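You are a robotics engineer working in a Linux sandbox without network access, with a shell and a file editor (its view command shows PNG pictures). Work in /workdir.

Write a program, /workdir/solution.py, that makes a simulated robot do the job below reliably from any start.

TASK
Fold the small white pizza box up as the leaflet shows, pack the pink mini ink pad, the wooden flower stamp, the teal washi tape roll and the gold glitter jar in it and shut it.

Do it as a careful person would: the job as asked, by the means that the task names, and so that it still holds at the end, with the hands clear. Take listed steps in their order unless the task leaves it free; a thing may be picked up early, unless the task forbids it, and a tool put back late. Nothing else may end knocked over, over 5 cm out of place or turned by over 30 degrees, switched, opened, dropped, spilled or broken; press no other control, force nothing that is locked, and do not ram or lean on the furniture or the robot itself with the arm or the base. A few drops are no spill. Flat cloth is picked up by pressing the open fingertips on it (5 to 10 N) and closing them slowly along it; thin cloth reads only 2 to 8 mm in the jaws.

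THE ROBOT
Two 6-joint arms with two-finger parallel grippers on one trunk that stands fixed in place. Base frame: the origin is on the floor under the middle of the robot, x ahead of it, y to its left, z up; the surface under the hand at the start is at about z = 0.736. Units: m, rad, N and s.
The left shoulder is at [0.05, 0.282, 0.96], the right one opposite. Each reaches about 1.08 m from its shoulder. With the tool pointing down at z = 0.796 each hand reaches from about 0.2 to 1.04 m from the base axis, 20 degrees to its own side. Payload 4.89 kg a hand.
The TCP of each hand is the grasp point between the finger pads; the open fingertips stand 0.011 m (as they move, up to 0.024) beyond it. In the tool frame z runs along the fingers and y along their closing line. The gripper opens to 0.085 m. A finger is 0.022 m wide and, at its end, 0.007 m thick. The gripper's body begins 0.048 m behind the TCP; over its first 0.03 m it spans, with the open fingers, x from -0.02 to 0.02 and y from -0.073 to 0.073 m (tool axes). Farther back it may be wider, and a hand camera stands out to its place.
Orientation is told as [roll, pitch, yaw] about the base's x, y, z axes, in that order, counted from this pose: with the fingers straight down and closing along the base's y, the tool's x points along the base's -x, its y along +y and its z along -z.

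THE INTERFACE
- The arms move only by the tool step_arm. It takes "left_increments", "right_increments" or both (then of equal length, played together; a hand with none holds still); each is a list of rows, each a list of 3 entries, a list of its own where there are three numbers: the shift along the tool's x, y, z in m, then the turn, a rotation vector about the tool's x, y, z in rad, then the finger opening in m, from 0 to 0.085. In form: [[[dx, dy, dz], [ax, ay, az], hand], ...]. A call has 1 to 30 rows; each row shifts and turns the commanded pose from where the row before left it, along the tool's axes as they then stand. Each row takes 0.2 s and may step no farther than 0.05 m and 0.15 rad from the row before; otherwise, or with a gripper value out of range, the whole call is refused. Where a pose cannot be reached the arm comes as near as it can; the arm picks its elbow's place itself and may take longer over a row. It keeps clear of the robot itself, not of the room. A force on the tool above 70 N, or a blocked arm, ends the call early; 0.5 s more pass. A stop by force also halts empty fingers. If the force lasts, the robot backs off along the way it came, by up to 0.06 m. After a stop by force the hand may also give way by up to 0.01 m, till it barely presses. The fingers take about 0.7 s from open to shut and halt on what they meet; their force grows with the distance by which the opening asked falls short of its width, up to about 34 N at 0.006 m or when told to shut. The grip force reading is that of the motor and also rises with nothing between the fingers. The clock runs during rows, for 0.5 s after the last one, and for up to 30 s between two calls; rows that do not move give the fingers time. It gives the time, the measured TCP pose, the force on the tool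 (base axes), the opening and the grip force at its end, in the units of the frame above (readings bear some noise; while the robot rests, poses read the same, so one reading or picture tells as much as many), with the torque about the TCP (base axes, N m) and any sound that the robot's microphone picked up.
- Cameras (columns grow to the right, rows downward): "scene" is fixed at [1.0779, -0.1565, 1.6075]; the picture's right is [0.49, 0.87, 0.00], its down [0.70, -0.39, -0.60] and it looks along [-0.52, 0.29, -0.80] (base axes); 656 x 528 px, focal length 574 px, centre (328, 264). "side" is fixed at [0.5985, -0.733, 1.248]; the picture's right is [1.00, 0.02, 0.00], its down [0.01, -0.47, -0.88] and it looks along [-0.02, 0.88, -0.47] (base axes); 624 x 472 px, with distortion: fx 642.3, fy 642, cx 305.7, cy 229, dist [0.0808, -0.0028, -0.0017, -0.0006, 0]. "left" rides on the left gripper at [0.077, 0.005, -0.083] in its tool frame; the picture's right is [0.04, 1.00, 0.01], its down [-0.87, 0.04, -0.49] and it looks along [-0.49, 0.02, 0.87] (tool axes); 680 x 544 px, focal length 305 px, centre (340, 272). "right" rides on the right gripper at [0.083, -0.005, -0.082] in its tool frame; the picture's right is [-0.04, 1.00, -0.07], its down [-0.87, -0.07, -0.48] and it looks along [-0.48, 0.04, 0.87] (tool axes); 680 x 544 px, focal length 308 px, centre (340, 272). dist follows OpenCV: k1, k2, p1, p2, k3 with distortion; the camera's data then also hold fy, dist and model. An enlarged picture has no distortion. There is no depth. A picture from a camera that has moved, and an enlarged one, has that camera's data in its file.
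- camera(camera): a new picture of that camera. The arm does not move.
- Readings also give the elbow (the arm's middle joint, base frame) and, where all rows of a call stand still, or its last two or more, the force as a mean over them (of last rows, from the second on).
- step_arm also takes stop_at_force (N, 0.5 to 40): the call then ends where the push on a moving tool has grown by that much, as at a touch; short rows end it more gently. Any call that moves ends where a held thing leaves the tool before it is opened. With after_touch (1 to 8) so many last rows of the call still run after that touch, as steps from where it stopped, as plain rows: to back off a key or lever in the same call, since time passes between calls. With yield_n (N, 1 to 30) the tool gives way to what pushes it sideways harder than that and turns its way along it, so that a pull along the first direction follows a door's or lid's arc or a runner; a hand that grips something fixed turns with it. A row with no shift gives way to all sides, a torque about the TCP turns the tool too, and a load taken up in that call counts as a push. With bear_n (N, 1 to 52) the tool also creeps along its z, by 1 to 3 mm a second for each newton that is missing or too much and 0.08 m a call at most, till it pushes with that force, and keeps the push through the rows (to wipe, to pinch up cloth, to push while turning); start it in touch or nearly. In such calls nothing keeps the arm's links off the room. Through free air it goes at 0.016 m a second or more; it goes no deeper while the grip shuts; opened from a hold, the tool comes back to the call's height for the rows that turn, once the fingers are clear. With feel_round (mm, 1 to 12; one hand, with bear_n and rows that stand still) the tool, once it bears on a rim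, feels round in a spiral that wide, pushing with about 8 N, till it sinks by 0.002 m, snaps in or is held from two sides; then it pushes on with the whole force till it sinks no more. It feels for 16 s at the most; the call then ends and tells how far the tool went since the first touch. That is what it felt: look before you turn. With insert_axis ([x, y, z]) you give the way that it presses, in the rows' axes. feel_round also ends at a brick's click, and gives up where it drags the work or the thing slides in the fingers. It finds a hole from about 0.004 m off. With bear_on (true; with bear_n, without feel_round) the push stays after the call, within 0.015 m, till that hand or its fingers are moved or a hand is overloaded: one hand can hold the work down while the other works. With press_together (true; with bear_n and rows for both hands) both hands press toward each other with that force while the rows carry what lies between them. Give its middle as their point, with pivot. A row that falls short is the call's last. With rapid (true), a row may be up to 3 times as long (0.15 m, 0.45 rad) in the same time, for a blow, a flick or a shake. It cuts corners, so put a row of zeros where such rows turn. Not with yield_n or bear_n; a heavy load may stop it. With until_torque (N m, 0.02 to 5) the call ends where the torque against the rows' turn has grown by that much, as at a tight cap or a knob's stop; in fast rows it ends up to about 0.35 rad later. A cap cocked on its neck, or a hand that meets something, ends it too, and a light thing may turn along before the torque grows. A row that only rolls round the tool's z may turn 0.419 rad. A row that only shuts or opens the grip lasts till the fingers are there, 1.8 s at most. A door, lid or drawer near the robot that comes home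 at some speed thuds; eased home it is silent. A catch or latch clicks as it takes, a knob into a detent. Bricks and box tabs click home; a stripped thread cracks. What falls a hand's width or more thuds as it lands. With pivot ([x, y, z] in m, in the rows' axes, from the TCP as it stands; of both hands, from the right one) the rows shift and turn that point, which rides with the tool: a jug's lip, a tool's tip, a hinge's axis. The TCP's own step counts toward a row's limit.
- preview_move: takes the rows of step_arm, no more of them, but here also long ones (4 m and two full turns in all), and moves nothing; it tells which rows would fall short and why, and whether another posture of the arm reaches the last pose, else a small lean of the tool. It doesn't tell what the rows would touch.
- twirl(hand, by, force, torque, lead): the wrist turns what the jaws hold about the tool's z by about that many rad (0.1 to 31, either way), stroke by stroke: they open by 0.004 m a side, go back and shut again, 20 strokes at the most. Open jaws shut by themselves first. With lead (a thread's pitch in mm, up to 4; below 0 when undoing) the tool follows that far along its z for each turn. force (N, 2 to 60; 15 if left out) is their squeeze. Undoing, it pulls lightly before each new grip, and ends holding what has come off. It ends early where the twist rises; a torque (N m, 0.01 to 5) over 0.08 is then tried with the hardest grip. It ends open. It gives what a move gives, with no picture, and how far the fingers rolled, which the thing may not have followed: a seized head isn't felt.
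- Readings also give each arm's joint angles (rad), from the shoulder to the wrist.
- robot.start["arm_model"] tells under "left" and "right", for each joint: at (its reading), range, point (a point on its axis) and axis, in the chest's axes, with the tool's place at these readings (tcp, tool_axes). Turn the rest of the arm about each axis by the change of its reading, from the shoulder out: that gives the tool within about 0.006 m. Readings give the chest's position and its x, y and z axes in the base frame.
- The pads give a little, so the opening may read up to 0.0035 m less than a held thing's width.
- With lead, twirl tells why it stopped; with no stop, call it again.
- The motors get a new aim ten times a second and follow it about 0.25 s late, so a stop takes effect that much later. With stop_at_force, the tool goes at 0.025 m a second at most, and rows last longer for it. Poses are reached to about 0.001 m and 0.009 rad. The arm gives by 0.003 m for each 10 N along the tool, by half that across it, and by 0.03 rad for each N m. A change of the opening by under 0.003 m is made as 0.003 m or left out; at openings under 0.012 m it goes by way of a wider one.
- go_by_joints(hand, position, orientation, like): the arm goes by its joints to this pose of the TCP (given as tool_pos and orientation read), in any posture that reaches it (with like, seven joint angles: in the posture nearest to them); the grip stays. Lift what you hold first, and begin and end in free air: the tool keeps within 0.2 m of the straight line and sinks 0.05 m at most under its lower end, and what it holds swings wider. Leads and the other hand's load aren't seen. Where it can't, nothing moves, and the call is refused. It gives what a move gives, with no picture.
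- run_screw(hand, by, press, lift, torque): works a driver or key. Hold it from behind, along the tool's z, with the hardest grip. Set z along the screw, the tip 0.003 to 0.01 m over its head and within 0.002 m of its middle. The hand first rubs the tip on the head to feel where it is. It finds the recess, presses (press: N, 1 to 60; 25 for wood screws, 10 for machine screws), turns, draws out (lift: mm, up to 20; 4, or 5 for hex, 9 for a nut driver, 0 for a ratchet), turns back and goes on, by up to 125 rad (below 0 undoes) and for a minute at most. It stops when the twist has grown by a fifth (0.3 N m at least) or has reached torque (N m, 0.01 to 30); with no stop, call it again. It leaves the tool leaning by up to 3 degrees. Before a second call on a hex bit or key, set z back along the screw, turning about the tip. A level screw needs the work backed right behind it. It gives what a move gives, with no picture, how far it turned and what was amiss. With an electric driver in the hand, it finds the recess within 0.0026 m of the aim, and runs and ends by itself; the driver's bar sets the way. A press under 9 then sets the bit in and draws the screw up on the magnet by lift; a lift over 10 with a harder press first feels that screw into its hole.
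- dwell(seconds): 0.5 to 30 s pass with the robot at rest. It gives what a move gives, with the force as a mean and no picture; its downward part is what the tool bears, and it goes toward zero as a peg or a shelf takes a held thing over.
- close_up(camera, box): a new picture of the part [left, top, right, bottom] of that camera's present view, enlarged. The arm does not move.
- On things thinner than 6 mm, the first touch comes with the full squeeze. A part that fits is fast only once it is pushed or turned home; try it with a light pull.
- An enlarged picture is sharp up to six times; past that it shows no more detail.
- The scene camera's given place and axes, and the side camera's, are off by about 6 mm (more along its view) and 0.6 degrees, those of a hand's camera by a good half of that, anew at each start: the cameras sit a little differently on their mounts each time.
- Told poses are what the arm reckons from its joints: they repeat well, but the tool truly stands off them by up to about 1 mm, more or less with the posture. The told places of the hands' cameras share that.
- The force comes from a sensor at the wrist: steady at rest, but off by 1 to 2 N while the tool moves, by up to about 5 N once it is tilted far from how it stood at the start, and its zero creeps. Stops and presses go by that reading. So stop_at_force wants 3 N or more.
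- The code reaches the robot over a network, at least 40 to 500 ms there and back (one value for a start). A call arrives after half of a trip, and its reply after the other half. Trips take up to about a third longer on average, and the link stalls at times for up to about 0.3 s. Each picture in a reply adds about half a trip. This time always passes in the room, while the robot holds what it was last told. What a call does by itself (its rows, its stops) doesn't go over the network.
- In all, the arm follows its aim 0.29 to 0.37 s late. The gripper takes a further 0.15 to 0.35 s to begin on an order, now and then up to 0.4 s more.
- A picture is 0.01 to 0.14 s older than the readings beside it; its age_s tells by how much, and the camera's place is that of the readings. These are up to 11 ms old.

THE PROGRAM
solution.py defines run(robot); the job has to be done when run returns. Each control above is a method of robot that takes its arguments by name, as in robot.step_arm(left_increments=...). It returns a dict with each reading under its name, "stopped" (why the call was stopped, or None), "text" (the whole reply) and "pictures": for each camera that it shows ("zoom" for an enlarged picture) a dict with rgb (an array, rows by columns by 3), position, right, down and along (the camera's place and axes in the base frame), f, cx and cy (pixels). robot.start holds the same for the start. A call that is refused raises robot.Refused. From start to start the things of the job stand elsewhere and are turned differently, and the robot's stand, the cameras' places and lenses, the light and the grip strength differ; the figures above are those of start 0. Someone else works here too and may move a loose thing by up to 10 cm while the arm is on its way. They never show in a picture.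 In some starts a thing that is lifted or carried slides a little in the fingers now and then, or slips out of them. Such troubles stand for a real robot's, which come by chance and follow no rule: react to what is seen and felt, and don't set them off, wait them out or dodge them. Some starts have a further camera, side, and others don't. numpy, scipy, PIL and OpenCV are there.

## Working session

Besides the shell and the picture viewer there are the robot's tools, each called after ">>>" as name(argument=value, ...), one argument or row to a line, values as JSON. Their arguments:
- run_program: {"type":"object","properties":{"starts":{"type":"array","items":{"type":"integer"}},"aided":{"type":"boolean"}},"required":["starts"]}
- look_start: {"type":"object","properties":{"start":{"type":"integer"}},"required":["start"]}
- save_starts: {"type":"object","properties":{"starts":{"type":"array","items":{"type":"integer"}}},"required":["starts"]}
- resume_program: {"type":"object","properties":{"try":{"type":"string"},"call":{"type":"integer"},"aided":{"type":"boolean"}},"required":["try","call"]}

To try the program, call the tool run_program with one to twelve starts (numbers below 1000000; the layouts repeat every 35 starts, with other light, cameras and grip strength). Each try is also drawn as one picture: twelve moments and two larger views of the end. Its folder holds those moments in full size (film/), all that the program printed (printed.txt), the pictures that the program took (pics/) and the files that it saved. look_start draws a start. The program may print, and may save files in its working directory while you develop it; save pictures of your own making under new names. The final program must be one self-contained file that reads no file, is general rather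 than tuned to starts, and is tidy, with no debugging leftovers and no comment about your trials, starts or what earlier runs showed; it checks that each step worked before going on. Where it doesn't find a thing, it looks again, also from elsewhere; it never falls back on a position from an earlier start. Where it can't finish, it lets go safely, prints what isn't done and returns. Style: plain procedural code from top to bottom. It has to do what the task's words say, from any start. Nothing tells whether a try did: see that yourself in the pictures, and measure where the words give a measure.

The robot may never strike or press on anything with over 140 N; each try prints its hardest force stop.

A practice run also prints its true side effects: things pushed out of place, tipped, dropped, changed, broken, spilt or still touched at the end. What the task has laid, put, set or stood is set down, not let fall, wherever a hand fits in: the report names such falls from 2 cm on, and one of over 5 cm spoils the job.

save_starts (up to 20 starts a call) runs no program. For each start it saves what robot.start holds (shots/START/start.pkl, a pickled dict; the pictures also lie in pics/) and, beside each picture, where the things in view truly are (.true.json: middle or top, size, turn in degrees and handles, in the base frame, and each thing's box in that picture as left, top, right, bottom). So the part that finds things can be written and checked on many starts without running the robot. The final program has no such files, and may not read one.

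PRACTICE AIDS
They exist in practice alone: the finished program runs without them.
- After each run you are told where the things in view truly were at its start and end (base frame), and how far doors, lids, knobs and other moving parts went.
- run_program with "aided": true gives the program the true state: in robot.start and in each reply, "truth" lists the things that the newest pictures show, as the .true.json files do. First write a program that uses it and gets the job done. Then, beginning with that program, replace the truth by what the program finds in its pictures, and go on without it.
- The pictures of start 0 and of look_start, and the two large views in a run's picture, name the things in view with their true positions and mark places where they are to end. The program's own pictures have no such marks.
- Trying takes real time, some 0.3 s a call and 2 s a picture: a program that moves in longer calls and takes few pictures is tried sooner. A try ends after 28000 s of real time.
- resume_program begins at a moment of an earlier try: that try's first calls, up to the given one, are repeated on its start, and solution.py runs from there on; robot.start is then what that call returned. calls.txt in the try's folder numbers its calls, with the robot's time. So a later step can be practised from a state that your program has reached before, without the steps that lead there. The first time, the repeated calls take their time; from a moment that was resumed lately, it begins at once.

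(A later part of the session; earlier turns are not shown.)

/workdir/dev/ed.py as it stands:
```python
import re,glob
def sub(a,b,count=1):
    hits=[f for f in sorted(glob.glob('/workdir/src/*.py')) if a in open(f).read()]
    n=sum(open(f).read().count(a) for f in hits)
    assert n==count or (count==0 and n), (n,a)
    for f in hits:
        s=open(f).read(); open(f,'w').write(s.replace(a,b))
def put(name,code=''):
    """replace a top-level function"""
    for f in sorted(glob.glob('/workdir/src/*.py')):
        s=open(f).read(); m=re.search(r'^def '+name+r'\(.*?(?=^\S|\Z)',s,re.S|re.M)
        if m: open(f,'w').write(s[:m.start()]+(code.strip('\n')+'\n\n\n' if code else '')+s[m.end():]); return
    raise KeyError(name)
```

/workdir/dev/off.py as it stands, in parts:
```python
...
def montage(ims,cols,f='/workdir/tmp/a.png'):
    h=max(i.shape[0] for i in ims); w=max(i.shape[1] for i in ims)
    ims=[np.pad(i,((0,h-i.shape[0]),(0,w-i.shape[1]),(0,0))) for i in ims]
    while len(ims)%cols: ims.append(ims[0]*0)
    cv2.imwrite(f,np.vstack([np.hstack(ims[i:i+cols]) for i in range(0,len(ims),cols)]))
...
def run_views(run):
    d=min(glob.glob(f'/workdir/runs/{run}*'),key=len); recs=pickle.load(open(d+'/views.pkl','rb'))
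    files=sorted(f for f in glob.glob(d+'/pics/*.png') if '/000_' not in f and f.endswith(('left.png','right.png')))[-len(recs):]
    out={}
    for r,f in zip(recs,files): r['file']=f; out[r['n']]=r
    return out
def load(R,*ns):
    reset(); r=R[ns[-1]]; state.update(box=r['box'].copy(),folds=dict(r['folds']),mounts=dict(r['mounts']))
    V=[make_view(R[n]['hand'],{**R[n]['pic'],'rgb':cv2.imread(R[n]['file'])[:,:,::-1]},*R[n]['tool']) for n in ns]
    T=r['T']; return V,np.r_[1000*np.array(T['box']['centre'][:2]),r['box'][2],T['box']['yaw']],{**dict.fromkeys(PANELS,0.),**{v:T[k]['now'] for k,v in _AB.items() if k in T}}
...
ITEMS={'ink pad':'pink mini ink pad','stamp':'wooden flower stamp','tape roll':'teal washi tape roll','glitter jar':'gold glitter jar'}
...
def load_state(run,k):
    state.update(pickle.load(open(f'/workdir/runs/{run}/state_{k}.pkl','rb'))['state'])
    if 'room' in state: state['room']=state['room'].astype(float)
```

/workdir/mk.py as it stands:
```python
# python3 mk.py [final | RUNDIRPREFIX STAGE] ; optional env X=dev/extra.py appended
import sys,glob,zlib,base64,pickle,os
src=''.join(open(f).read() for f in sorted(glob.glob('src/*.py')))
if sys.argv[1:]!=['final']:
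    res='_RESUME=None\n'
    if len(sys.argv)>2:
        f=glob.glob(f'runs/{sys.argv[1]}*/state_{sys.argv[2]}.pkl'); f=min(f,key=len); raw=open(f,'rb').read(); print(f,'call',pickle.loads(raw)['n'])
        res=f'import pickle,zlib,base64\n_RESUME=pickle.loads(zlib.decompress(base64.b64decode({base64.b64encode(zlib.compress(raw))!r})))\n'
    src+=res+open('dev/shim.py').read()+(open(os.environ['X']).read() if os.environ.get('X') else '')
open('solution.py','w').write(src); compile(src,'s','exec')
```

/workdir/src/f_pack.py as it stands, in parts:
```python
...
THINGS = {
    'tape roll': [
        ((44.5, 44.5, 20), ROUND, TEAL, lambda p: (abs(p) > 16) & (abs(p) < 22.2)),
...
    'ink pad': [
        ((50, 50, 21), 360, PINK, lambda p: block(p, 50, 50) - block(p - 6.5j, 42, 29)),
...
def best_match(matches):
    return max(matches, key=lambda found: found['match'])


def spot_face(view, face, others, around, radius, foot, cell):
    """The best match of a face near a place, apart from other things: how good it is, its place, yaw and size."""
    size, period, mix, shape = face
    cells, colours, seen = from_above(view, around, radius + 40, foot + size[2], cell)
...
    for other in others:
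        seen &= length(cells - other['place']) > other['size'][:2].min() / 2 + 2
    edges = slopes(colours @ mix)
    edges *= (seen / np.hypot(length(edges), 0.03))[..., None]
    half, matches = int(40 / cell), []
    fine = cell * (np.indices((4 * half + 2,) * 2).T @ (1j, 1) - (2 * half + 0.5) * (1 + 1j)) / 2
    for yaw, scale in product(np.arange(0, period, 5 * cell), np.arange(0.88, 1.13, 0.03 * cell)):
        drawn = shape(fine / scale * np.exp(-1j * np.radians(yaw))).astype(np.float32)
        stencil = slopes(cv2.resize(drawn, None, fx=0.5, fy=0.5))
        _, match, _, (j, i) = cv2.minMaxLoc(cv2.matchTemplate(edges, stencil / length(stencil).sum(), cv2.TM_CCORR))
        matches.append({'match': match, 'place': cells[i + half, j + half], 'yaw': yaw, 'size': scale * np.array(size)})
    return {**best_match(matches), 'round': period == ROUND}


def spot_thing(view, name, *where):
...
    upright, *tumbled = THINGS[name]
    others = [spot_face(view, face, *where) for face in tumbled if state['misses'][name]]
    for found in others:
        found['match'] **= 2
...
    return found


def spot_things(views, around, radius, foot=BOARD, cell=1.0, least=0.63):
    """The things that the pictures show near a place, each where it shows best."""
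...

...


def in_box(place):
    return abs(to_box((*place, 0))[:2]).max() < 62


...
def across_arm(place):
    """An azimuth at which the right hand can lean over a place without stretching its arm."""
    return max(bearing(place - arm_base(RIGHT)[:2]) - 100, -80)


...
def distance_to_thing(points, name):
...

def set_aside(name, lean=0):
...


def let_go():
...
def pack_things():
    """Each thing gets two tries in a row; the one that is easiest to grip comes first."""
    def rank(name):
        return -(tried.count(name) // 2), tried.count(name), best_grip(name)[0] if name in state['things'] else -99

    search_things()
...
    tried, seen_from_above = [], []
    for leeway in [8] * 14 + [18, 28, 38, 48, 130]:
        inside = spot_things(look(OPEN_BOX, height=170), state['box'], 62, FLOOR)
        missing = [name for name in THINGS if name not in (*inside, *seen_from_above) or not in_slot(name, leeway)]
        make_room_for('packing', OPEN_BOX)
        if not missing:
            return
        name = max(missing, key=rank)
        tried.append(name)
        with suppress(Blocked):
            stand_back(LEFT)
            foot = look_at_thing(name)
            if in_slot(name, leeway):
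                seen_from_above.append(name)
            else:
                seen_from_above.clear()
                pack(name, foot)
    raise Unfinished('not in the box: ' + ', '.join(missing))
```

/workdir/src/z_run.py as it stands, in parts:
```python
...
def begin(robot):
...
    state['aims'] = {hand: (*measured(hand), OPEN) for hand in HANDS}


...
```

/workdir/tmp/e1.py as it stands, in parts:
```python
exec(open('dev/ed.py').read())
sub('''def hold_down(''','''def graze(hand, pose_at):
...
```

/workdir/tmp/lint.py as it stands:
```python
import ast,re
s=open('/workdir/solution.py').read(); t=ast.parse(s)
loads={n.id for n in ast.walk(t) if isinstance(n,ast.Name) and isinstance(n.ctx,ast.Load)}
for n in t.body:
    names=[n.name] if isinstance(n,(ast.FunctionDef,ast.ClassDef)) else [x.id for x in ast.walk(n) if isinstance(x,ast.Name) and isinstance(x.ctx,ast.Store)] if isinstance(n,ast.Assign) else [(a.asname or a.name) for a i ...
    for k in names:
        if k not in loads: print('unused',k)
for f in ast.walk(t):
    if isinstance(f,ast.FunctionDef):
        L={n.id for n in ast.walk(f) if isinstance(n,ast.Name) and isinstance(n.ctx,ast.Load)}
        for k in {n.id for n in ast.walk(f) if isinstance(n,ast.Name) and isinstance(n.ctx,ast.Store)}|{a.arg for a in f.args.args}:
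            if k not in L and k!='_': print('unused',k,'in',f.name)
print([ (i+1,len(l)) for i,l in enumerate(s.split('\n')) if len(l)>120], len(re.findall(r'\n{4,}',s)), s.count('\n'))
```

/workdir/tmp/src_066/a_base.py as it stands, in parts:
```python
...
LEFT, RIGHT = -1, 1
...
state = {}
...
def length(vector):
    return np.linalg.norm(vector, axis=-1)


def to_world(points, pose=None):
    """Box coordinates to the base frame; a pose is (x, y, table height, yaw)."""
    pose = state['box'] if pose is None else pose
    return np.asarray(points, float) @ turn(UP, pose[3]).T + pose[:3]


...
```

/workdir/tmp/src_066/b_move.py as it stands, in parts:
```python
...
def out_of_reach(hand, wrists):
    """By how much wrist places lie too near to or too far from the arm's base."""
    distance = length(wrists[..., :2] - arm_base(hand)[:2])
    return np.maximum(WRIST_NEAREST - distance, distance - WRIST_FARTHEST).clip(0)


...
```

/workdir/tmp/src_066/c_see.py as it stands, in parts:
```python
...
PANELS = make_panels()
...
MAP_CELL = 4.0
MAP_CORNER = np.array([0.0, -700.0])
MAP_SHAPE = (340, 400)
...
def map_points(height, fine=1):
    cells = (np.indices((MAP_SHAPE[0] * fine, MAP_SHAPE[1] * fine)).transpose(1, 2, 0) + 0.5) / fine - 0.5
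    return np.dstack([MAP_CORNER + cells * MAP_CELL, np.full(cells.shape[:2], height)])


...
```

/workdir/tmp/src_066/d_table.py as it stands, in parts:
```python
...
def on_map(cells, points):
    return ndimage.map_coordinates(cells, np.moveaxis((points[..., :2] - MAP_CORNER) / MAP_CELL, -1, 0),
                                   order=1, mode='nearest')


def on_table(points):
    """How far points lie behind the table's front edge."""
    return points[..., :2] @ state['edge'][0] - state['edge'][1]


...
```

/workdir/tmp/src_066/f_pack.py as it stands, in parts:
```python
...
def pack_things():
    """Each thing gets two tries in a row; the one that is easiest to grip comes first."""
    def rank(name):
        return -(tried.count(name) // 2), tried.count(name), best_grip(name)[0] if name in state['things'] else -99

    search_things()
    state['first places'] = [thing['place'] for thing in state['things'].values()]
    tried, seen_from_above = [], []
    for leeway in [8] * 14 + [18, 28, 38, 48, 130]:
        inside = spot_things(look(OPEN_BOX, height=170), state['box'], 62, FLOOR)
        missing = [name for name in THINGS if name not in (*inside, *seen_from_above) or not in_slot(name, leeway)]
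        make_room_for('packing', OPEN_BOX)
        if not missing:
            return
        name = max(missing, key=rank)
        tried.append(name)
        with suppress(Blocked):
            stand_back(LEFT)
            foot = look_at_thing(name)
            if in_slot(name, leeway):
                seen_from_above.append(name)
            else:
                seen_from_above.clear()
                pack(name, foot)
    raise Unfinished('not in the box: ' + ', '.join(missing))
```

View /workdir/tmp/a.png

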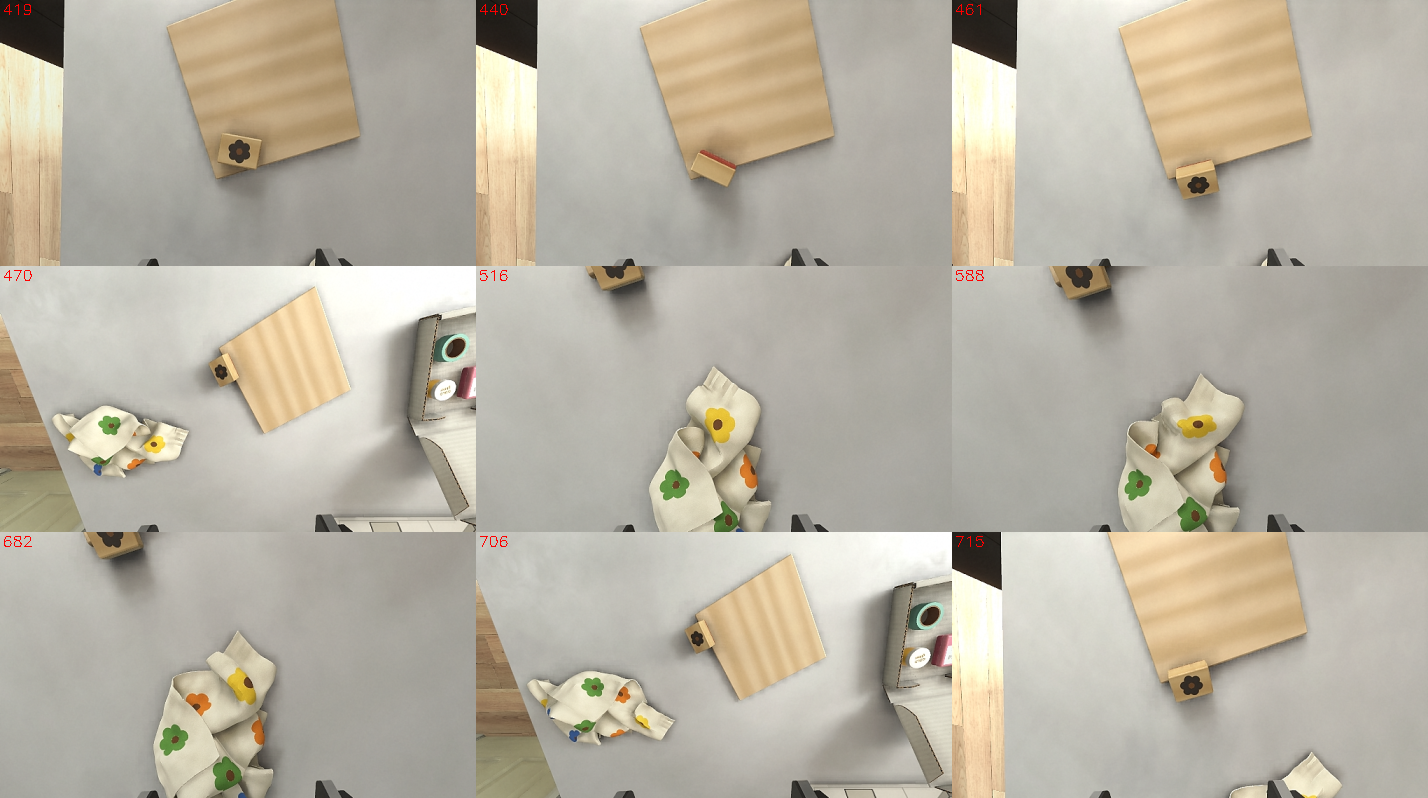

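```bash
cd /workdir; python3 - <<'E'
exec(open('dev/ed.py').read())
put('spot_thing','''
def spot_thing(view, name, *where):
    """A thing that was missed may lie aslant or on another face; those are plainer, so they have to match better."""
    upright, *tumbled = THINGS[name]
    others = [spot_face(view, face, *where) for face in tumbled if state['misses'][name]]
    for found in others:
        found['match'] **= 2
    found = best_match([spot_face(view, upright, *where), *others])
    found['match'] **= np.interp(state['misses'][name], [1, 5], [1, 0.65])
    return found
''')
sub('''    for other in others:
        seen &=''','''    seen &= on_map(state['clutter'], cells) < 0.5
    for other in others:
        seen &=''')
sub('''def in_box(place):''','''def mark_clutter():
    """The room's floor, and whatever stands on the table but bears none of the things, is left out of the search."""
    labels = ndimage.label(state['room'] < 0)[0]
    bearing_things = [on_map(labels, thing['place'][None])[0] for thing in state['things'].values()]
    state['clutter'] = 1.0 * (~np.isin(labels, [0, *bearing_things]) | (on_table(map_points(0)) < -20))


def in_box(place):''')
put('set_aside','''
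def set_aside(name, lean=0):
    """Takes the held thing to a free place on the table, with room at its right for the leaning hand."""
    places = to_world([(x, y, 0) for x in range(150, 400, 15) for y in range(-200, 260, 15)])[:, :2]
    others = [distance_to_thing(places - (0, y), other) for other in state['things'] if other != name for y in (0, 100)]
    room = np.min([on_map(state['room'], places), on_table(places) - 30, *others], 0).clip(None, 60)
    lack = out_of_reach(RIGHT, places) + out_of_reach(RIGHT, places - (0, 180))
    spare = places[np.argmax(room - lack - length(places - state['box'][:2]) / 20)]
    carry(name, spare, 0, across_arm(spare), lean)
''')
sub('''    state['first places'] = [thing['place'] for thing in state['things'].values()]
''','''    if len(state['things']) > 1:
        mark_clutter()
''')
sub('''                 box=np.array([0, 0, 740.0, -90]), folds''','''                 clutter=np.zeros(MAP_SHAPE), box=np.array([0, 0, 740.0, -90]), folds''')
E
python3 mk.py final; python3 tmp/lint.py
cat > tmp/q14.py <<'E'
exec(open('dev/off.py').read())
ims=[]; rim=np.vstack([p['points'] for p in PANELS.values()])
def carry(name,spare,*a): got.append(spare)
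for d in sorted(glob.glob('runs/05[78]_*')+glob.glob('runs/066_*')+glob.glob('runs/051_start[36][268]'))[:28]:
    run=d[5:]; R=run_views(run); load_state(run,16); n16=pickle.load(open(d+'/state_16.pkl','rb'))['n']
    T=R[[n for n in R if n>n16][5]]['T']
    state['things']={n:dict(place=1000*np.array(T[v]['centre'][:2]),yaw=T[v]['yaw'],size=1000*np.array(T[v]['size']),round=False) for n,v in ITEMS.items()}
    mark_clutter(); got=[]; set_aside('stamp')
    im=np.dstack([(state['room']<0)*160,(state['room']<0)*160,state['clutter']*160]).astype(np.uint8)
    for q in (to_world(rim)[:,:2]-MAP_CORNER)/MAP_CELL: im[int(q[0]),int(q[1])]=(0,255,0)
    for p,c in [(t['place'],(255,0,0)) for t in state['things'].values()]+[(got[0],(0,255,255))]+[(1000*np.array(v['centre'][:2]),(255,0,255)) for k,v in T.items() if 'towel' in k]:
        cv2.circle(im,tuple(((p-MAP_CORNER)/MAP_CELL).astype(int)[::-1].tolist()),6,c,-1)
    ims.append(cv2.resize(im[50:280,0:270][::-1,::-1],None,fx=.7,fy=.7,interpolation=cv2.INTER_AREA))
montage(ims,7)
R=run_views('066_start130'); load_state('066_start130',16); T=R[349]['T']
state['things']={n:dict(place=1000*np.array(T[v]['centre'][:2])) for n,v in ITEMS.items()}; mark_clutter(); p=np.array([526,-275.])
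for m in (2,):
    state['misses']={n:m*(n=='stamp') for n in THINGS}
    V,_,_=load(R,*[n for n in R if 461<n<=474]); f=spot_things(V, state['box'][:2] - (0, 150), 400, cell=2.0, least=0.55).get('stamp'); print(m,f and (f['match'],f['place']))
    for n in (461,516,588):
        V,_,_=load(R,n); f=spot_things(V,V[0]['eye'],150).get('stamp'); print(m,n,f and (f['match'],f['place']))
E
python3 tmp/q14.py
```

```text
unused run
unused score in box_candidates
[] 0 1511Traceback (most recent call last):
  File "/workdir/tmp/q14.py", line 5, in <module>
    run=d[5:]; R=run_views(run); load_state(run,16); n16=pickle.load(open(d+'/state_16.pkl','rb'))['n']
                                 ~~~~~~~~~~^^^^^^^^
  File "<string>", line 50, in load_state
FileNotFoundError: [Errno 2] No such file or directory: '/workdir/runs/057_start90/state_16.pkl'
```

View /workdir/tmp/a.png

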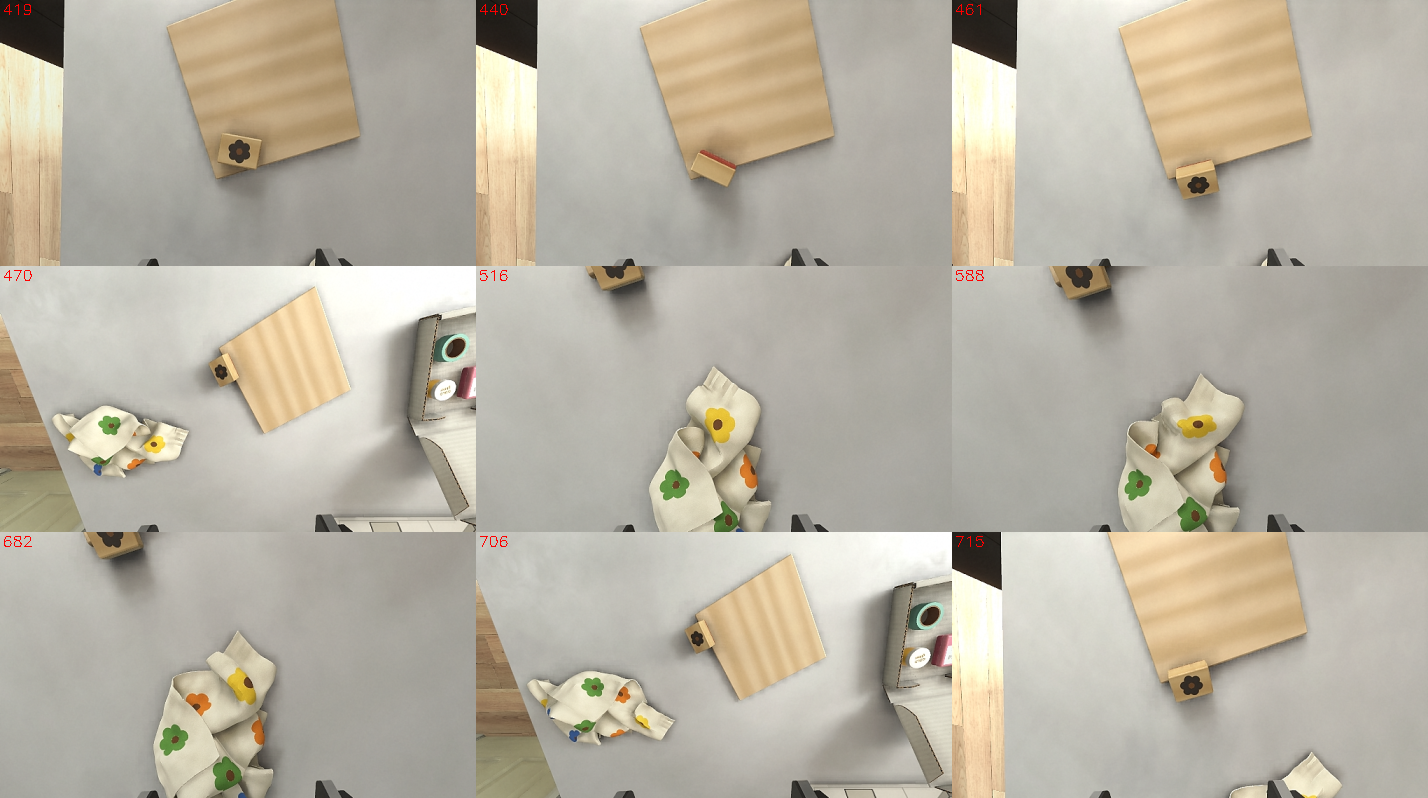

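```bash
cd /workdir && cat tmp/q14.py && wc -l src/*.py && cat src/f_pack.py
```

```text
exec(open('dev/off.py').read())
ims=[]; rim=np.vstack([p['points'] for p in PANELS.values()])
def carry(name,spare,*a): got.append(spare)
for d in sorted(glob.glob('runs/05[78]_*')+glob.glob('runs/066_*')+glob.glob('runs/051_start[36][268]'))[:28]:
    run=d[5:]; R=run_views(run); load_state(run,16); n16=pickle.load(open(d+'/state_16.pkl','rb'))['n']
    T=R[[n for n in R if n>n16][5]]['T']
    state['things']={n:dict(place=1000*np.array(T[v]['centre'][:2]),yaw=T[v]['yaw'],size=1000*np.array(T[v]['size']),round=False) for n,v in ITEMS.items()}
    mark_clutter(); got=[]; set_aside('stamp')
    im=np.dstack([(state['room']<0)*160,(state['room']<0)*160,state['clutter']*160]).astype(np.uint8)
    for q in (to_world(rim)[:,:2]-MAP_CORNER)/MAP_CELL: im[int(q[0]),int(q[1])]=(0,255,0)
    for p,c in [(t['place'],(255,0,0)) for t in state['things'].values()]+[(got[0],(0,255,255))]+[(1000*np.array(v['centre'][:2]),(255,0,255)) for k,v in T.items() if 'towel' in k]:
        cv2.circle(im,tuple(((p-MAP_CORNER)/MAP_CELL).astype(int)[::-1].tolist()),6,c,-1)
    ims.append(cv2.resize(im[50:280,0:270][::-1,::-1],None,fx=.7,fy=.7,interpolation=cv2.INTER_AREA))
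montage(ims,7)
R=run_views('066_start130'); load_state('066_start130',16); T=R[349]['T']
state['things']={n:dict(place=1000*np.array(T[v]['centre'][:2])) for n,v in ITEMS.items()}; mark_clutter(); p=np.array([526,-275.])
for m in (2,):
    state['misses']={n:m*(n=='stamp') for n in THINGS}
    V,_,_=load(R,*[n for n in R if 461<n<=474]); f=spot_things(V, state['box'][:2] - (0, 150), 400, cell=2.0, least=0.55).get('stamp'); print(m,f and (f['match'],f['place']))
    for n in (461,516,588):
        V,_,_=load(R,n); f=spot_things(V,V[0]['eye'],150).get('stamp'); print(m,n,f and (f['match'],f['place']))
  101 src/a_base.py
  171 src/b_move.py
  269 src/c_see.py
  303 src/d_table.py
  259 src/e_fold.py
  276 src/f_pack.py
  100 src/g_shut.py
   32 src/z_run.py
 1511 total
# ---------------------------------------------------------------- seeing the things

BOARD, FLOOR = 8.0, 3.0
ROUND = 1
TEAL, PINK, RUBBER = (-1, 1, 0), (1, -1.5, 0.5), (1, -1, 0)


def block(points, long, wide):
    return 1.0 * (abs(points.real) < long / 2) * (abs(points.imag) < wide / 2)


# The ways that each thing can lie, the upright one first: its usual length, width and height, the turn after
# which it looks the same, the mix of the colour channels in which it stands out, and how it looks from above in
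# that mix, at points given as complex numbers.
THINGS = {
    'tape roll': [
        ((44.5, 44.5, 20), ROUND, TEAL, lambda p: (abs(p) > 16) & (abs(p) < 22.2)),
        ((20, 44.5, 44.5), 180, TEAL, lambda p: block(p, 19, 39))],
    'ink pad': [
        ((50, 50, 21), 360, PINK, lambda p: block(p, 50, 50) - block(p - 6.5j, 42, 29)),
        ((50, 50, 21), 90, PINK, lambda p: block(p, 50, 50)),
        ((21, 50, 50), 180, PINK, lambda p: block(p, 21, 49))],
    'stamp': [
        ((46, 34, 25), 180, (1, 0, 0), lambda p: 0.3 * block(p, 46, 34) - (abs(p) < 11.6 - np.cos(6 * np.angle(p)))),
        ((46, 34, 25), 180, RUBBER, lambda p: block(p, 43, 31)),
        ((25, 34, 46), 360, (0, 1, 0), lambda p: block(p + 1.5, 22, 34) - block(p - 11, 3, 31)),
        ((25, 46, 34), 360, (0, 1, 0), lambda p: block(p + 1.5, 22, 46) - block(p - 11, 3, 43)),
        ((25, 34, 46), 180, YELLOW, lambda p: block(p, 25, 34)),
        ((25, 46, 34), 180, YELLOW, lambda p: block(p, 25, 46))],
    'glitter jar': [
        ((36.5, 36.5, 28), ROUND, (0.5, 0, 0.5), lambda p: abs(p) < 18.2),
        ((36.5, 36.5, 28), ROUND, YELLOW, lambda p: abs(p) < 16.7),
        ((28, 36.5, 36.5), 360, YELLOW, lambda p: block(p - 4, 20, 32) - 0.3 * block(p + 10, 8, 35))],
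}


def slopes(image):
    return np.dstack(np.gradient(cv2.GaussianBlur(image.astype(np.float32), (0, 0), 1)))


def from_above(view, around, radius, height, cell=1.0):
    """Cells about a place at a height over the table, the logarithm of their colours, and which of them show."""
    count = int(radius / cell)
    cells = around[:2] + cell * (np.indices((2 * count + 1,) * 2).transpose(1, 2, 0) - count)
    pixels = project(view, np.dstack([cells, np.full(cells.shape[:2], state['box'][2] + height)]))
    return cells, np.log(sample(view['rgb'], pixels) + 20), in_picture(view, pixels)


def best_match(matches):
    return max(matches, key=lambda found: found['match'])


def spot_face(view, face, others, around, radius, foot, cell):
    """The best match of a face near a place, apart from other things: how good it is, its place, yaw and size."""
    size, period, mix, shape = face
    cells, colours, seen = from_above(view, around, radius + 40, foot + size[2], cell)
    seen &= on_map(state['clutter'], cells) < 0.5
    for other in others:
        seen &= length(cells - other['place']) > other['size'][:2].min() / 2 + 2
    edges = slopes(colours @ mix)
    edges *= (seen / np.hypot(length(edges), 0.03))[..., None]
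    half, matches = int(40 / cell), []
    fine = cell * (np.indices((4 * half + 2,) * 2).T @ (1j, 1) - (2 * half + 0.5) * (1 + 1j)) / 2
    for yaw, scale in product(np.arange(0, period, 5 * cell), np.arange(0.88, 1.13, 0.03 * cell)):
        drawn = shape(fine / scale * np.exp(-1j * np.radians(yaw))).astype(np.float32)
        stencil = slopes(cv2.resize(drawn, None, fx=0.5, fy=0.5))
        _, match, _, (j, i) = cv2.minMaxLoc(cv2.matchTemplate(edges, stencil / length(stencil).sum(), cv2.TM_CCORR))
        matches.append({'match': match, 'place': cells[i + half, j + half], 'yaw': yaw, 'size': scale * np.array(size)})
    return {**best_match(matches), 'round': period == ROUND}


def spot_thing(view, name, *where):
    """A thing that was missed may lie aslant or on another face; those are plainer, so they have to match better."""
    upright, *tumbled = THINGS[name]
    others = [spot_face(view, face, *where) for face in tumbled if state['misses'][name]]
    for found in others:
        found['match'] **= 2
    found = best_match([spot_face(view, upright, *where), *others])
    found['match'] **= np.interp(state['misses'][name], [1, 5], [1, 0.65])
    return found


def spot_things(views, around, radius, foot=BOARD, cell=1.0, least=0.63):
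    """The things that the pictures show near a place, each where it shows best."""
    best = {}
    for view in views:
        shown = []
        for name in THINGS:
            found = spot_thing(view, name, shown, around, radius, foot, cell)
            if found['match'] > least:
                shown.append(found)
                best[name] = best_match([found, best.get(name, found)])
    state['things'].update(best)
    return best


def search_things():
    spot_things(survey(), state['box'][:2] - (0, 150), 400, cell=2.0, least=0.55)
    stand_back(LEFT)


def mark_clutter():
    """The room's floor, and whatever stands on the table but bears none of the things, is left out of the search."""
    labels = ndimage.label(state['room'] < 0)[0]
    bearing_things = [on_map(labels, thing['place'][None])[0] for thing in state['things'].values()]
    state['clutter'] = 1.0 * (~np.isin(labels, [0, *bearing_things]) | (on_table(map_points(0)) < -20))


def in_box(place):
    return abs(to_box((*place, 0))[:2]).max() < 62


def footing(view, place):
    """The height of what a thing stands on: the box, the yellowish board or the table."""
    cells, colours, seen = from_above(view, place, 200, BOARD, 2)
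    yellow, near = colours[seen] @ YELLOW, abs(length(cells[seen] - place) - 42) < 8
    return FLOOR if in_box(place) else BOARD * (np.mean(yellow[near] > np.percentile(yellow, 20) + 0.17) > 0.2)


def across_arm(place):
    """An azimuth at which the right hand can lean over a place without stretching its arm."""
    return max(bearing(place - arm_base(RIGHT)[:2]) - 100, -80)


def look_at_thing(name):
    """Finds a thing from straight above, and its neighbours with it; tells the height of its foot."""
    misses = state['misses']
    for _ in range(9):
        if name in state['things']:
            place = state['things'][name]['place']
            axes = tool_axes(across_arm(place), -12)
            view, = views_from({RIGHT: (np.r_[place, state['box'][2] + 270] - axes @ HAND_CAMERA, axes, OPEN)}, 170)
            found = spot_things([view], place, 150, FLOOR if in_box(place) else BOARD).get(name)
            if found and length(found['place'] - place) < 30:
                misses[name] = min(misses[name], 1)
                return footing(view, found['place'])
            if found:
                continue
        misses[name] += 1
        if misses[name] > 1:
            search_things()
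    raise Unfinished(f'the {name} is not to be found')


# ---------------------------------------------------------------- packing

# Each thing's place in the box and the hand's azimuth there; the fingers have room in any order.
SLOTS = {'ink pad': ((-29, 34, 0), 90), 'glitter jar': ((40, 35, 0), 180),
         'stamp': ((-37, -33, 0), 180), 'tape roll': ((31, -30, 0), 90)}
CARRYING_HEIGHT = 60.0


def distance_to_thing(points, name):
    thing = state['things'][name]
    local = abs((points[..., :2] - thing['place']) @ turn(UP, thing['yaw'])[:2, :2])
    if thing['round']:
        return length(local) - thing['size'][0] / 2
    beyond = local - thing['size'][:2] / 2
    return length(beyond.clip(0)) + beyond.max(-1).clip(None, 0)


def best_grip(name):
    """The room that the open fingers have round a thing at the best azimuth, that azimuth and the width there."""
    thing, options = state['things'][name], []
    for angle in range(0, 360, 10 if thing['round'] else 90):
        azimuth, width = wrap(thing['yaw'] + angle - 35) + 35, thing['size'][int(angle % 180 == 0)]
        section = np.array([(x, side * (width / 2 + y), 0) for x, y, side in product((-11, 0, 11), (4, 10, 17), HANDS)])
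        fingers = section @ turn(UP, azimuth).T + (*thing['place'], 0)
        room = min(8 * (width == thing['size'][1]), abs(abs(to_box(fingers)[:, :2]).max(1) - 78).min() - 4,
                   *[distance_to_thing(fingers, other).min() for other in state['things'] if other != name])
        if abs(azimuth - 35) < 105:
            options.append((room - abs(azimuth - 45) / 100, azimuth, width))
    return max(options)


def on_edge(thing):
    return thing['size'][2] > thing['size'][0]


def in_slot(name, leeway):
    thing = state['things'][name]
    return not on_edge(thing) and length(thing['place'] - to_world(SLOTS[name][0])[:2]) < leeway


def grip_height(name):
    return max(3, state['things'][name]['size'][2] - 28)


def carry(name, place, foot, azimuth, lean=0):
    """Takes the held thing round the lid and over the wall, and lowers it until it stands."""
    def holding(height):
        point = (*place[:2], state['box'][2] + height + grip_height(name))
        return *world_pose(point, grip_width(RIGHT), azimuth, lean)[:2], 0

    here, axes, _ = lifted = raised(state['aims'][RIGHT], CARRYING_HEIGHT + grip_height(name) - 1)
    detours = [(np.r_[to_world((max(x, 170), 20, 0))[:2], here[2]], axes, 0)
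               for x, y, _ in to_box([here, (*place[:2], 0)]) if y > 62]
    move(RIGHT, lifted, step=12, wait=1)
    move(RIGHT, *detours, holding(CARRYING_HEIGHT), step=25, wait=3)
    move(RIGHT, holding(foot + 15), step=10, stop_at_force=4)
    with suppress(Blocked):
        move(RIGHT, holding(foot - 8), step=1.5, stop_at_force=4)


def set_aside(name, lean=0):
    """Takes the held thing to a free place on the table, with room at its right for the leaning hand."""
    places = to_world([(x, y, 0) for x in range(150, 400, 15) for y in range(-200, 260, 15)])[:, :2]
    others = [distance_to_thing(places - (0, y), other) for other in state['things'] if other != name for y in (0, 100)]
    room = np.min([on_map(state['room'], places), on_table(places) - 30, *others], 0).clip(None, 60)
    lack = out_of_reach(RIGHT, places) + out_of_reach(RIGHT, places - (0, 180))
    spare = places[np.argmax(room - lack - length(places - state['box'][:2]) / 20)]
    carry(name, spare, 0, across_arm(spare), lean)


def let_go():
    state['carrying'] = False
    set_gap(RIGHT, min(grip_width(RIGHT) + 9, OPEN), wait=4)
    move(RIGHT, raised(state['aims'][RIGHT], 60), step=15)


def pack(name, foot):
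    """Puts a thing in its slot, or aside if it is held crosswise or something is in the way.

    A thing that stands too high for the box is set down aslant, so that it comes to lie flat.
    """
    thing, (room, azimuth, width) = state['things'][name], best_grip(name)
    point = (*thing['place'], state['box'][2] + foot + grip_height(name))
    grip = *world_pose(point, width, azimuth)[:2], width + np.clip(8 + room, 6, 14)
    travel({RIGHT: raised(grip, 170)}, 170)
    travel({RIGHT: grip}, 52 + grip_height(name))
    set_gap(RIGHT, 0, wait=5)
    state['carrying'] = abs(grip_width(RIGHT) - width) < 7
    if state['carrying']:
        try:
            if width != thing['size'][1]:
                set_aside(name)
            elif on_edge(thing):
                set_aside(name, -48)
            else:
                carry(name, to_world(SLOTS[name][0]), FLOOR, state['box'][3] + SLOTS[name][1])
        except Blocked:
            if grip_width(RIGHT) > width - 7:
                with suppress(Blocked):
                    set_aside(name)
        thing['place'] = fingertip(RIGHT)[:2]
    let_go()


def pack_things():
    """Each thing gets two tries in a row; the one that is easiest to grip comes first."""
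    def rank(name):
        return -(tried.count(name) // 2), tried.count(name), best_grip(name)[0] if name in state['things'] else -99

    search_things()
    if len(state['things']) > 1:
        mark_clutter()
    tried, seen_from_above = [], []
    for leeway in [8] * 14 + [18, 28, 38, 48, 130]:
        inside = spot_things(look(OPEN_BOX, height=170), state['box'], 62, FLOOR)
        missing = [name for name in THINGS if name not in (*inside, *seen_from_above) or not in_slot(name, leeway)]
        make_room_for('packing', OPEN_BOX)
        if not missing:
            return
        name = max(missing, key=rank)
        tried.append(name)
        with suppress(Blocked):
            stand_back(LEFT)
            foot = look_at_thing(name)
            if in_slot(name, leeway):
                seen_from_above.append(name)
            else:
                seen_from_above.clear()
                pack(name, foot)
    raise Unfinished('not in the box: ' + ', '.join(missing))
```

```bash
cd /workdir && sed -i "s|^for d in sorted(\(.*\))\[:28\]:|for d in [x for x in sorted(\1) if os.path.exists(x+'/state_16.pkl')][:28]:|" tmp/q14.py && sed -i '1a import os' tmp/q14.py && rm -f tmp/a.png && time python3 tmp/q14.py; ls -la tmp/a.png
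```

```text
2 (np.float64(0.6668852012918856), array([ 525.63, -277.61]))
2 461 (np.float64(0.6361792842029647), array([ 527.4, -277.6]))
2 516 None
2 588 None
-rw-r--r-- 1 agent agent 130846 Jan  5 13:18 tmp/a.png
real	1m57.967s
user	1m57.552s
sys	0m0.347s
```

```bash
cd /workdir && cat src/a_base.py src/b_move.py src/z_run.py
```

```text
"""Fold the pizza box, pack the four craft things into it and shut it.

Lengths are in mm and angles in degrees. Box coordinates have their origin on the table under the
middle of the box floor, with x to the right, y toward the lid and z up.
A hand is named by its side of the box: -1 is left and +1 is right.
"""
import re
from contextlib import suppress
from functools import partial
from itertools import product

import cv2
import numpy as np
from scipy import ndimage
from scipy.optimize import least_squares
from scipy.spatial.transform import Rotation

LEFT, RIGHT = -1, 1
HANDS = {LEFT: 'left', RIGHT: 'right'}
OPEN = 85.0
WRIST_LENGTH = 242.0
WRIST_NEAREST, WRIST_FARTHEST = 300.0, 895.0
HAND_CAMERA = np.array([80.0, 0.0, -82.0])
UP = np.array([0.0, 0.0, 1.0])

state = {}


class Unfinished(Exception):
    """A step cannot be completed."""


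class Blocked(Exception):
    """An arm was stopped or fell short of its aim."""


# ---------------------------------------------------------------- geometry

def cos(angle):
    return np.cos(np.radians(angle))


def sin(angle):
    return np.sin(np.radians(angle))


def turn(axis, angle):
    return Rotation.from_rotvec(np.radians(angle) * np.asarray(axis, float)).as_matrix()


def heading(angle):
    return np.array([cos(angle), sin(angle), 0.0])


def bearing(vector):
    return np.degrees(np.arctan2(vector[..., 1], vector[..., 0]))


def wrap(angle, period=360):
    return (angle + period / 2) % period - period / 2


def length(vector):
    return np.linalg.norm(vector, axis=-1)


def to_world(points, pose=None):
    """Box coordinates to the base frame; a pose is (x, y, table height, yaw)."""
    pose = state['box'] if pose is None else pose
    return np.asarray(points, float) @ turn(UP, pose[3]).T + pose[:3]


def to_box(points):
    return (np.asarray(points, float) - state['box'][:3]) @ turn(UP, state['box'][3])


def tool_axes(azimuth, lean=0.0, roll=0.0):
    """Tool orientation: the side without the camera faces the azimuth, and the tip leans that way."""
    return turn(UP, azimuth) @ turn((0, 1, 0), -lean) @ turn((1, 0, 0), roll) @ np.diag([-1.0, 1.0, -1.0])


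def tip_offset(gap, spot=(0, 0)):
    """From the TCP to a spot at the level of the fingertips, in tool axes."""
    return np.array([*spot, np.interp(gap, [20, 35, 50, 70, 85], [24, 23, 21, 16.3, 11])])


def world_pose(point, gap, azimuth, lean=0.0, roll=0.0, spot=(0, 0)):
    """The pose (TCP, axes, opening) that puts a spot of the fingertips on a point."""
    axes = tool_axes(azimuth, lean, roll)
    return np.asarray(point, float) - axes @ tip_offset(gap, spot), axes, gap


def box_pose(point, gap, azimuth, lean=0.0, roll=0.0, spot=(0, 0)):
    return world_pose(to_world(point), gap, azimuth + state['box'][3], lean, roll, spot)


def inward(hand):
    """The box azimuth at which a hand faces the box from its own side."""
    return 90 + 90 * hand


# ---------------------------------------------------------------- moving the arms

def call(control, **arguments):
    reply = getattr(state['robot'], control)(**arguments)
    if 'left_tool_pos' in reply:
        state['reading'] = reply
    state['clicks'] += sum(line.count('click') for line in reply['text'].split('\n') if line.startswith('heard'))
    return reply


def reading(hand, name):
    return np.array(state['reading'][f'{HANDS[hand]}_{name}'], float)


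def grip_width(hand):
    return 1000 * float(reading(hand, 'grip_width'))


def measured(hand):
    axes = Rotation.from_euler('xyz', reading(hand, 'orientation')).as_matrix() @ tool_axes(0)
    return 1000 * reading(hand, 'tool_pos'), axes


def fingertip(hand, spot=(0, 0)):
    tcp, axes = measured(hand)
    return tcp + axes @ tip_offset(state['aims'][hand][2], spot)


def off_aim(hand):
    return length(measured(hand)[0] - state['aims'][hand][0])


def aim_at_measured(hand):
    state['aims'][hand] = (*measured(hand), state['aims'][hand][2])


def swing(start, end):
    """The turn about the vertical, by way of the robot's front, and the tilt that lead from one pose to another."""
    before, after = (wrap(bearing(pose[1][:, 1]) - 100) for pose in (start, end))
    return after - before, np.degrees(Rotation.from_matrix(start[1].T @ turn(UP, before - after) @ end[1]).as_rotvec())


def blend(start, end, share):
    yaw, tilt = swing(start, end)
    return start[0] + share * (end[0] - start[0]), turn(UP, share * yaw) @ start[1] @ turn(tilt, share), end[2]


def increment(start, end):
    return [(start[1].T @ (end[0] - start[0]) / 1000).tolist(),
            Rotation.from_matrix(start[1].T @ end[1]).as_rotvec().tolist(), float(end[2]) / 1000]


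def in_rows(paths, step):
    """The hands' paths cut into rows of at most step mm."""
    rows = {hand: [state['aims'][hand]] for hand in paths}
    for poses in zip(*paths.values()):
        legs = [(rows[hand][-1], pose) for hand, pose in zip(paths, poses)]
        count = int(max(max(length(b[0] - a[0]) / step, length(np.r_[swing(a, b)]) / 7) for a, b in legs)) + 1
        for hand, pose in zip(paths, poses):
            rows[hand] += [blend(rows[hand][-1], pose, (k + 1) / count) for k in range(count)]
    return {hand: poses[1:] for hand, poses in rows.items()}


def move_hands(paths, step=40, wait=0, **guard):
    """Takes each hand through its poses, then stands still for wait rows.

    Two fingers that leave the card count as a lost hold and end a call, so such a stop is gone on from.
    """
    rows = in_rows({hand: [*poses, *poses[-1:] * wait] for hand, poses in paths.items()}, step)
    while any(rows.values()):
        increments = {f'{HANDS[hand]}_increments': list(map(increment, [state['aims'][hand]] + poses, poses[:30]))
                      for hand, poses in rows.items()}
        reply = call('step_arm', **increments, **guard)
        stop = reply['stopped'] or ('out of reach' if 'out of reach' in reply['text'] else '')
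        row, count = re.search(r'row (\d+)', stop), max(map(len, rows.values()))
        done = int(row.group(1)) if row else min(count, 30)
        state['aims'].update({hand: poses[done - 1] for hand, poses in rows.items()})
        rows = {hand: poses[done:] for hand, poses in rows.items()}
        if not stop and any(off_aim(hand) > 30 for hand in rows):
            stop = 'an arm fell short'
        if stop:
            rest = {hand: [aim] + rows.get(hand, [aim] * (count - done)) for hand, aim in state['aims'].items()}
            for hand in HANDS:
                aim_at_measured(hand)
            if 'held thing' not in stop or state['carrying']:
                raise Blocked(stop)
            rows = in_rows(rest, step)


def move(hand, *poses, **options):
    move_hands({hand: poses}, **options)


def set_gap(hand, gap, wait=3):
    move(hand, (*state['aims'][hand][:2], gap), wait=wait)


def raised(pose, height):
    """The pose lifted until its fingertips are at least so high over the table."""
    tcp, axes, gap = pose
    return tcp + UP * max(0, state['box'][2] + height - (tcp + axes @ tip_offset(gap))[2]), axes, gap


def travel(targets, height=70):
    """Goes up, across at no less than the height, and feels its way down to the targets."""
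    move_hands({hand: [raised(state['aims'][hand], height), raised(pose, height)]
                for hand, pose in targets.items()}, wait=3)
    for hand in targets:
        if off_aim(hand) > 1:
            aim_at_measured(hand)
    if any(length(pose[0] - state['aims'][hand][0]) > 0.5 for hand, pose in targets.items()):
        move_hands({hand: [pose] for hand, pose in targets.items()}, step=10, stop_at_force=7)


def arm_base(hand):
    return np.array([60.0, -420.0 * hand, 960.0])


def out_of_reach(hand, wrists):
    """By how much wrist places lie too near to or too far from the arm's base."""
    distance = length(wrists[..., :2] - arm_base(hand)[:2])
    return np.maximum(WRIST_NEAREST - distance, distance - WRIST_FARTHEST).clip(0)


def wrist_of(pose):
    return pose[0] - WRIST_LENGTH * pose[1][:, 2]


def within_reach(hand, pose):
    """The pose shifted level until the arm can take it."""
    wrist = wrist_of(pose) - arm_base(hand)
    distance = length(wrist[:2])
    allowed = np.clip(distance, WRIST_NEAREST, np.sqrt(WRIST_FARTHEST ** 2 - 1.2 * wrist[2] ** 2))
    return pose[0] + (allowed - distance) * heading(bearing(wrist)), pose[1], pose[2]


def stand_back(hand):
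    """Takes a hand out of the other's way."""
    travel({hand: within_reach(hand, box_pose((200 * hand, -20, 220), OPEN, inward(hand), 20))}, 110)


def press(hand, pose_at, depth, force):
    """Pushes in by the depth, or less where the arm is stiff enough to reach the force sooner; tells how far."""
    free = reading(hand, 'ft_force')
    move(hand, pose_at(0.6 * depth), step=3, wait=2)
    depth *= np.clip(0.6 * force / (length(reading(hand, 'ft_force') - free) + 0.1), 0.6, 1)
    move(hand, pose_at(depth), step=3, wait=1)
    return depth


def graze(hand, pose_at):
    """Lowers an open finger until it just feels the table; tells the height that it is then aimed at."""
    free = reading(hand, 'ft_force')
    for z in (0.6, -0.1, -0.8, -1.5):
        move(hand, pose_at(z), step=3)
        if (measured(hand)[0] - state['aims'][hand][0])[2] > 3:
            raise Blocked('something is under the finger')
        if (reading(hand, 'ft_force') - free)[2] > 1.2:
            break
    return z


def hold_down(hand, x, y, gap=0, force=26, height=75):
    """Presses the flat card onto the table, leaning away to the hand's own side."""
    def finger(depth):
        return box_pose((x, y, 3 - depth), gap, inward(hand), 27, spot=(11, 0))

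    travel({hand: finger(-6)}, 175 if state['folds']['back'] else height)
    press(hand, finger, force / 2, force)


# ---------------------------------------------------------------- the job

def begin(robot):
    state.update(robot=robot, reading=robot.start, clicks=0, carrying=False, things={}, misses=dict.fromkeys(THINGS, 0),
                 clutter=np.zeros(MAP_SHAPE), box=np.array([0, 0, 740.0, -90]), folds=dict.fromkeys(PANELS, 0.0))
    state['aims'] = {hand: (*measured(hand), OPEN) for hand in HANDS}


def clear_hands():
    """Sets down whatever is still held, lets go and lifts both hands away."""
    if state['carrying']:
        tcp, axes, gap = state['aims'][RIGHT]
        with suppress(Blocked):
            move(RIGHT, (tcp - 60 * UP, axes, gap), step=2, stop_at_force=4)
        state['carrying'] = False
    for hand in HANDS:
        with suppress(Blocked):
            set_gap(hand, min(grip_width(hand) + 12, OPEN))
            move(hand, raised(state['aims'][hand], 60), within_reach(hand, raised(state['aims'][hand], 220)), wait=2)


def run(robot):
    begin(robot)
    to_do = {'folding the box': fold_box, 'packing the things': pack_things, 'shutting the box': shut_box}
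    try:
        for name, step in list(to_do.items()):
            step()
            del to_do[name]
        print('The box is folded, packed and shut.')
    except (Unfinished, Blocked, robot.Refused) as trouble:
        print(f'Not done: {", ".join(to_do)} ({trouble}).')
    clear_hands()
```

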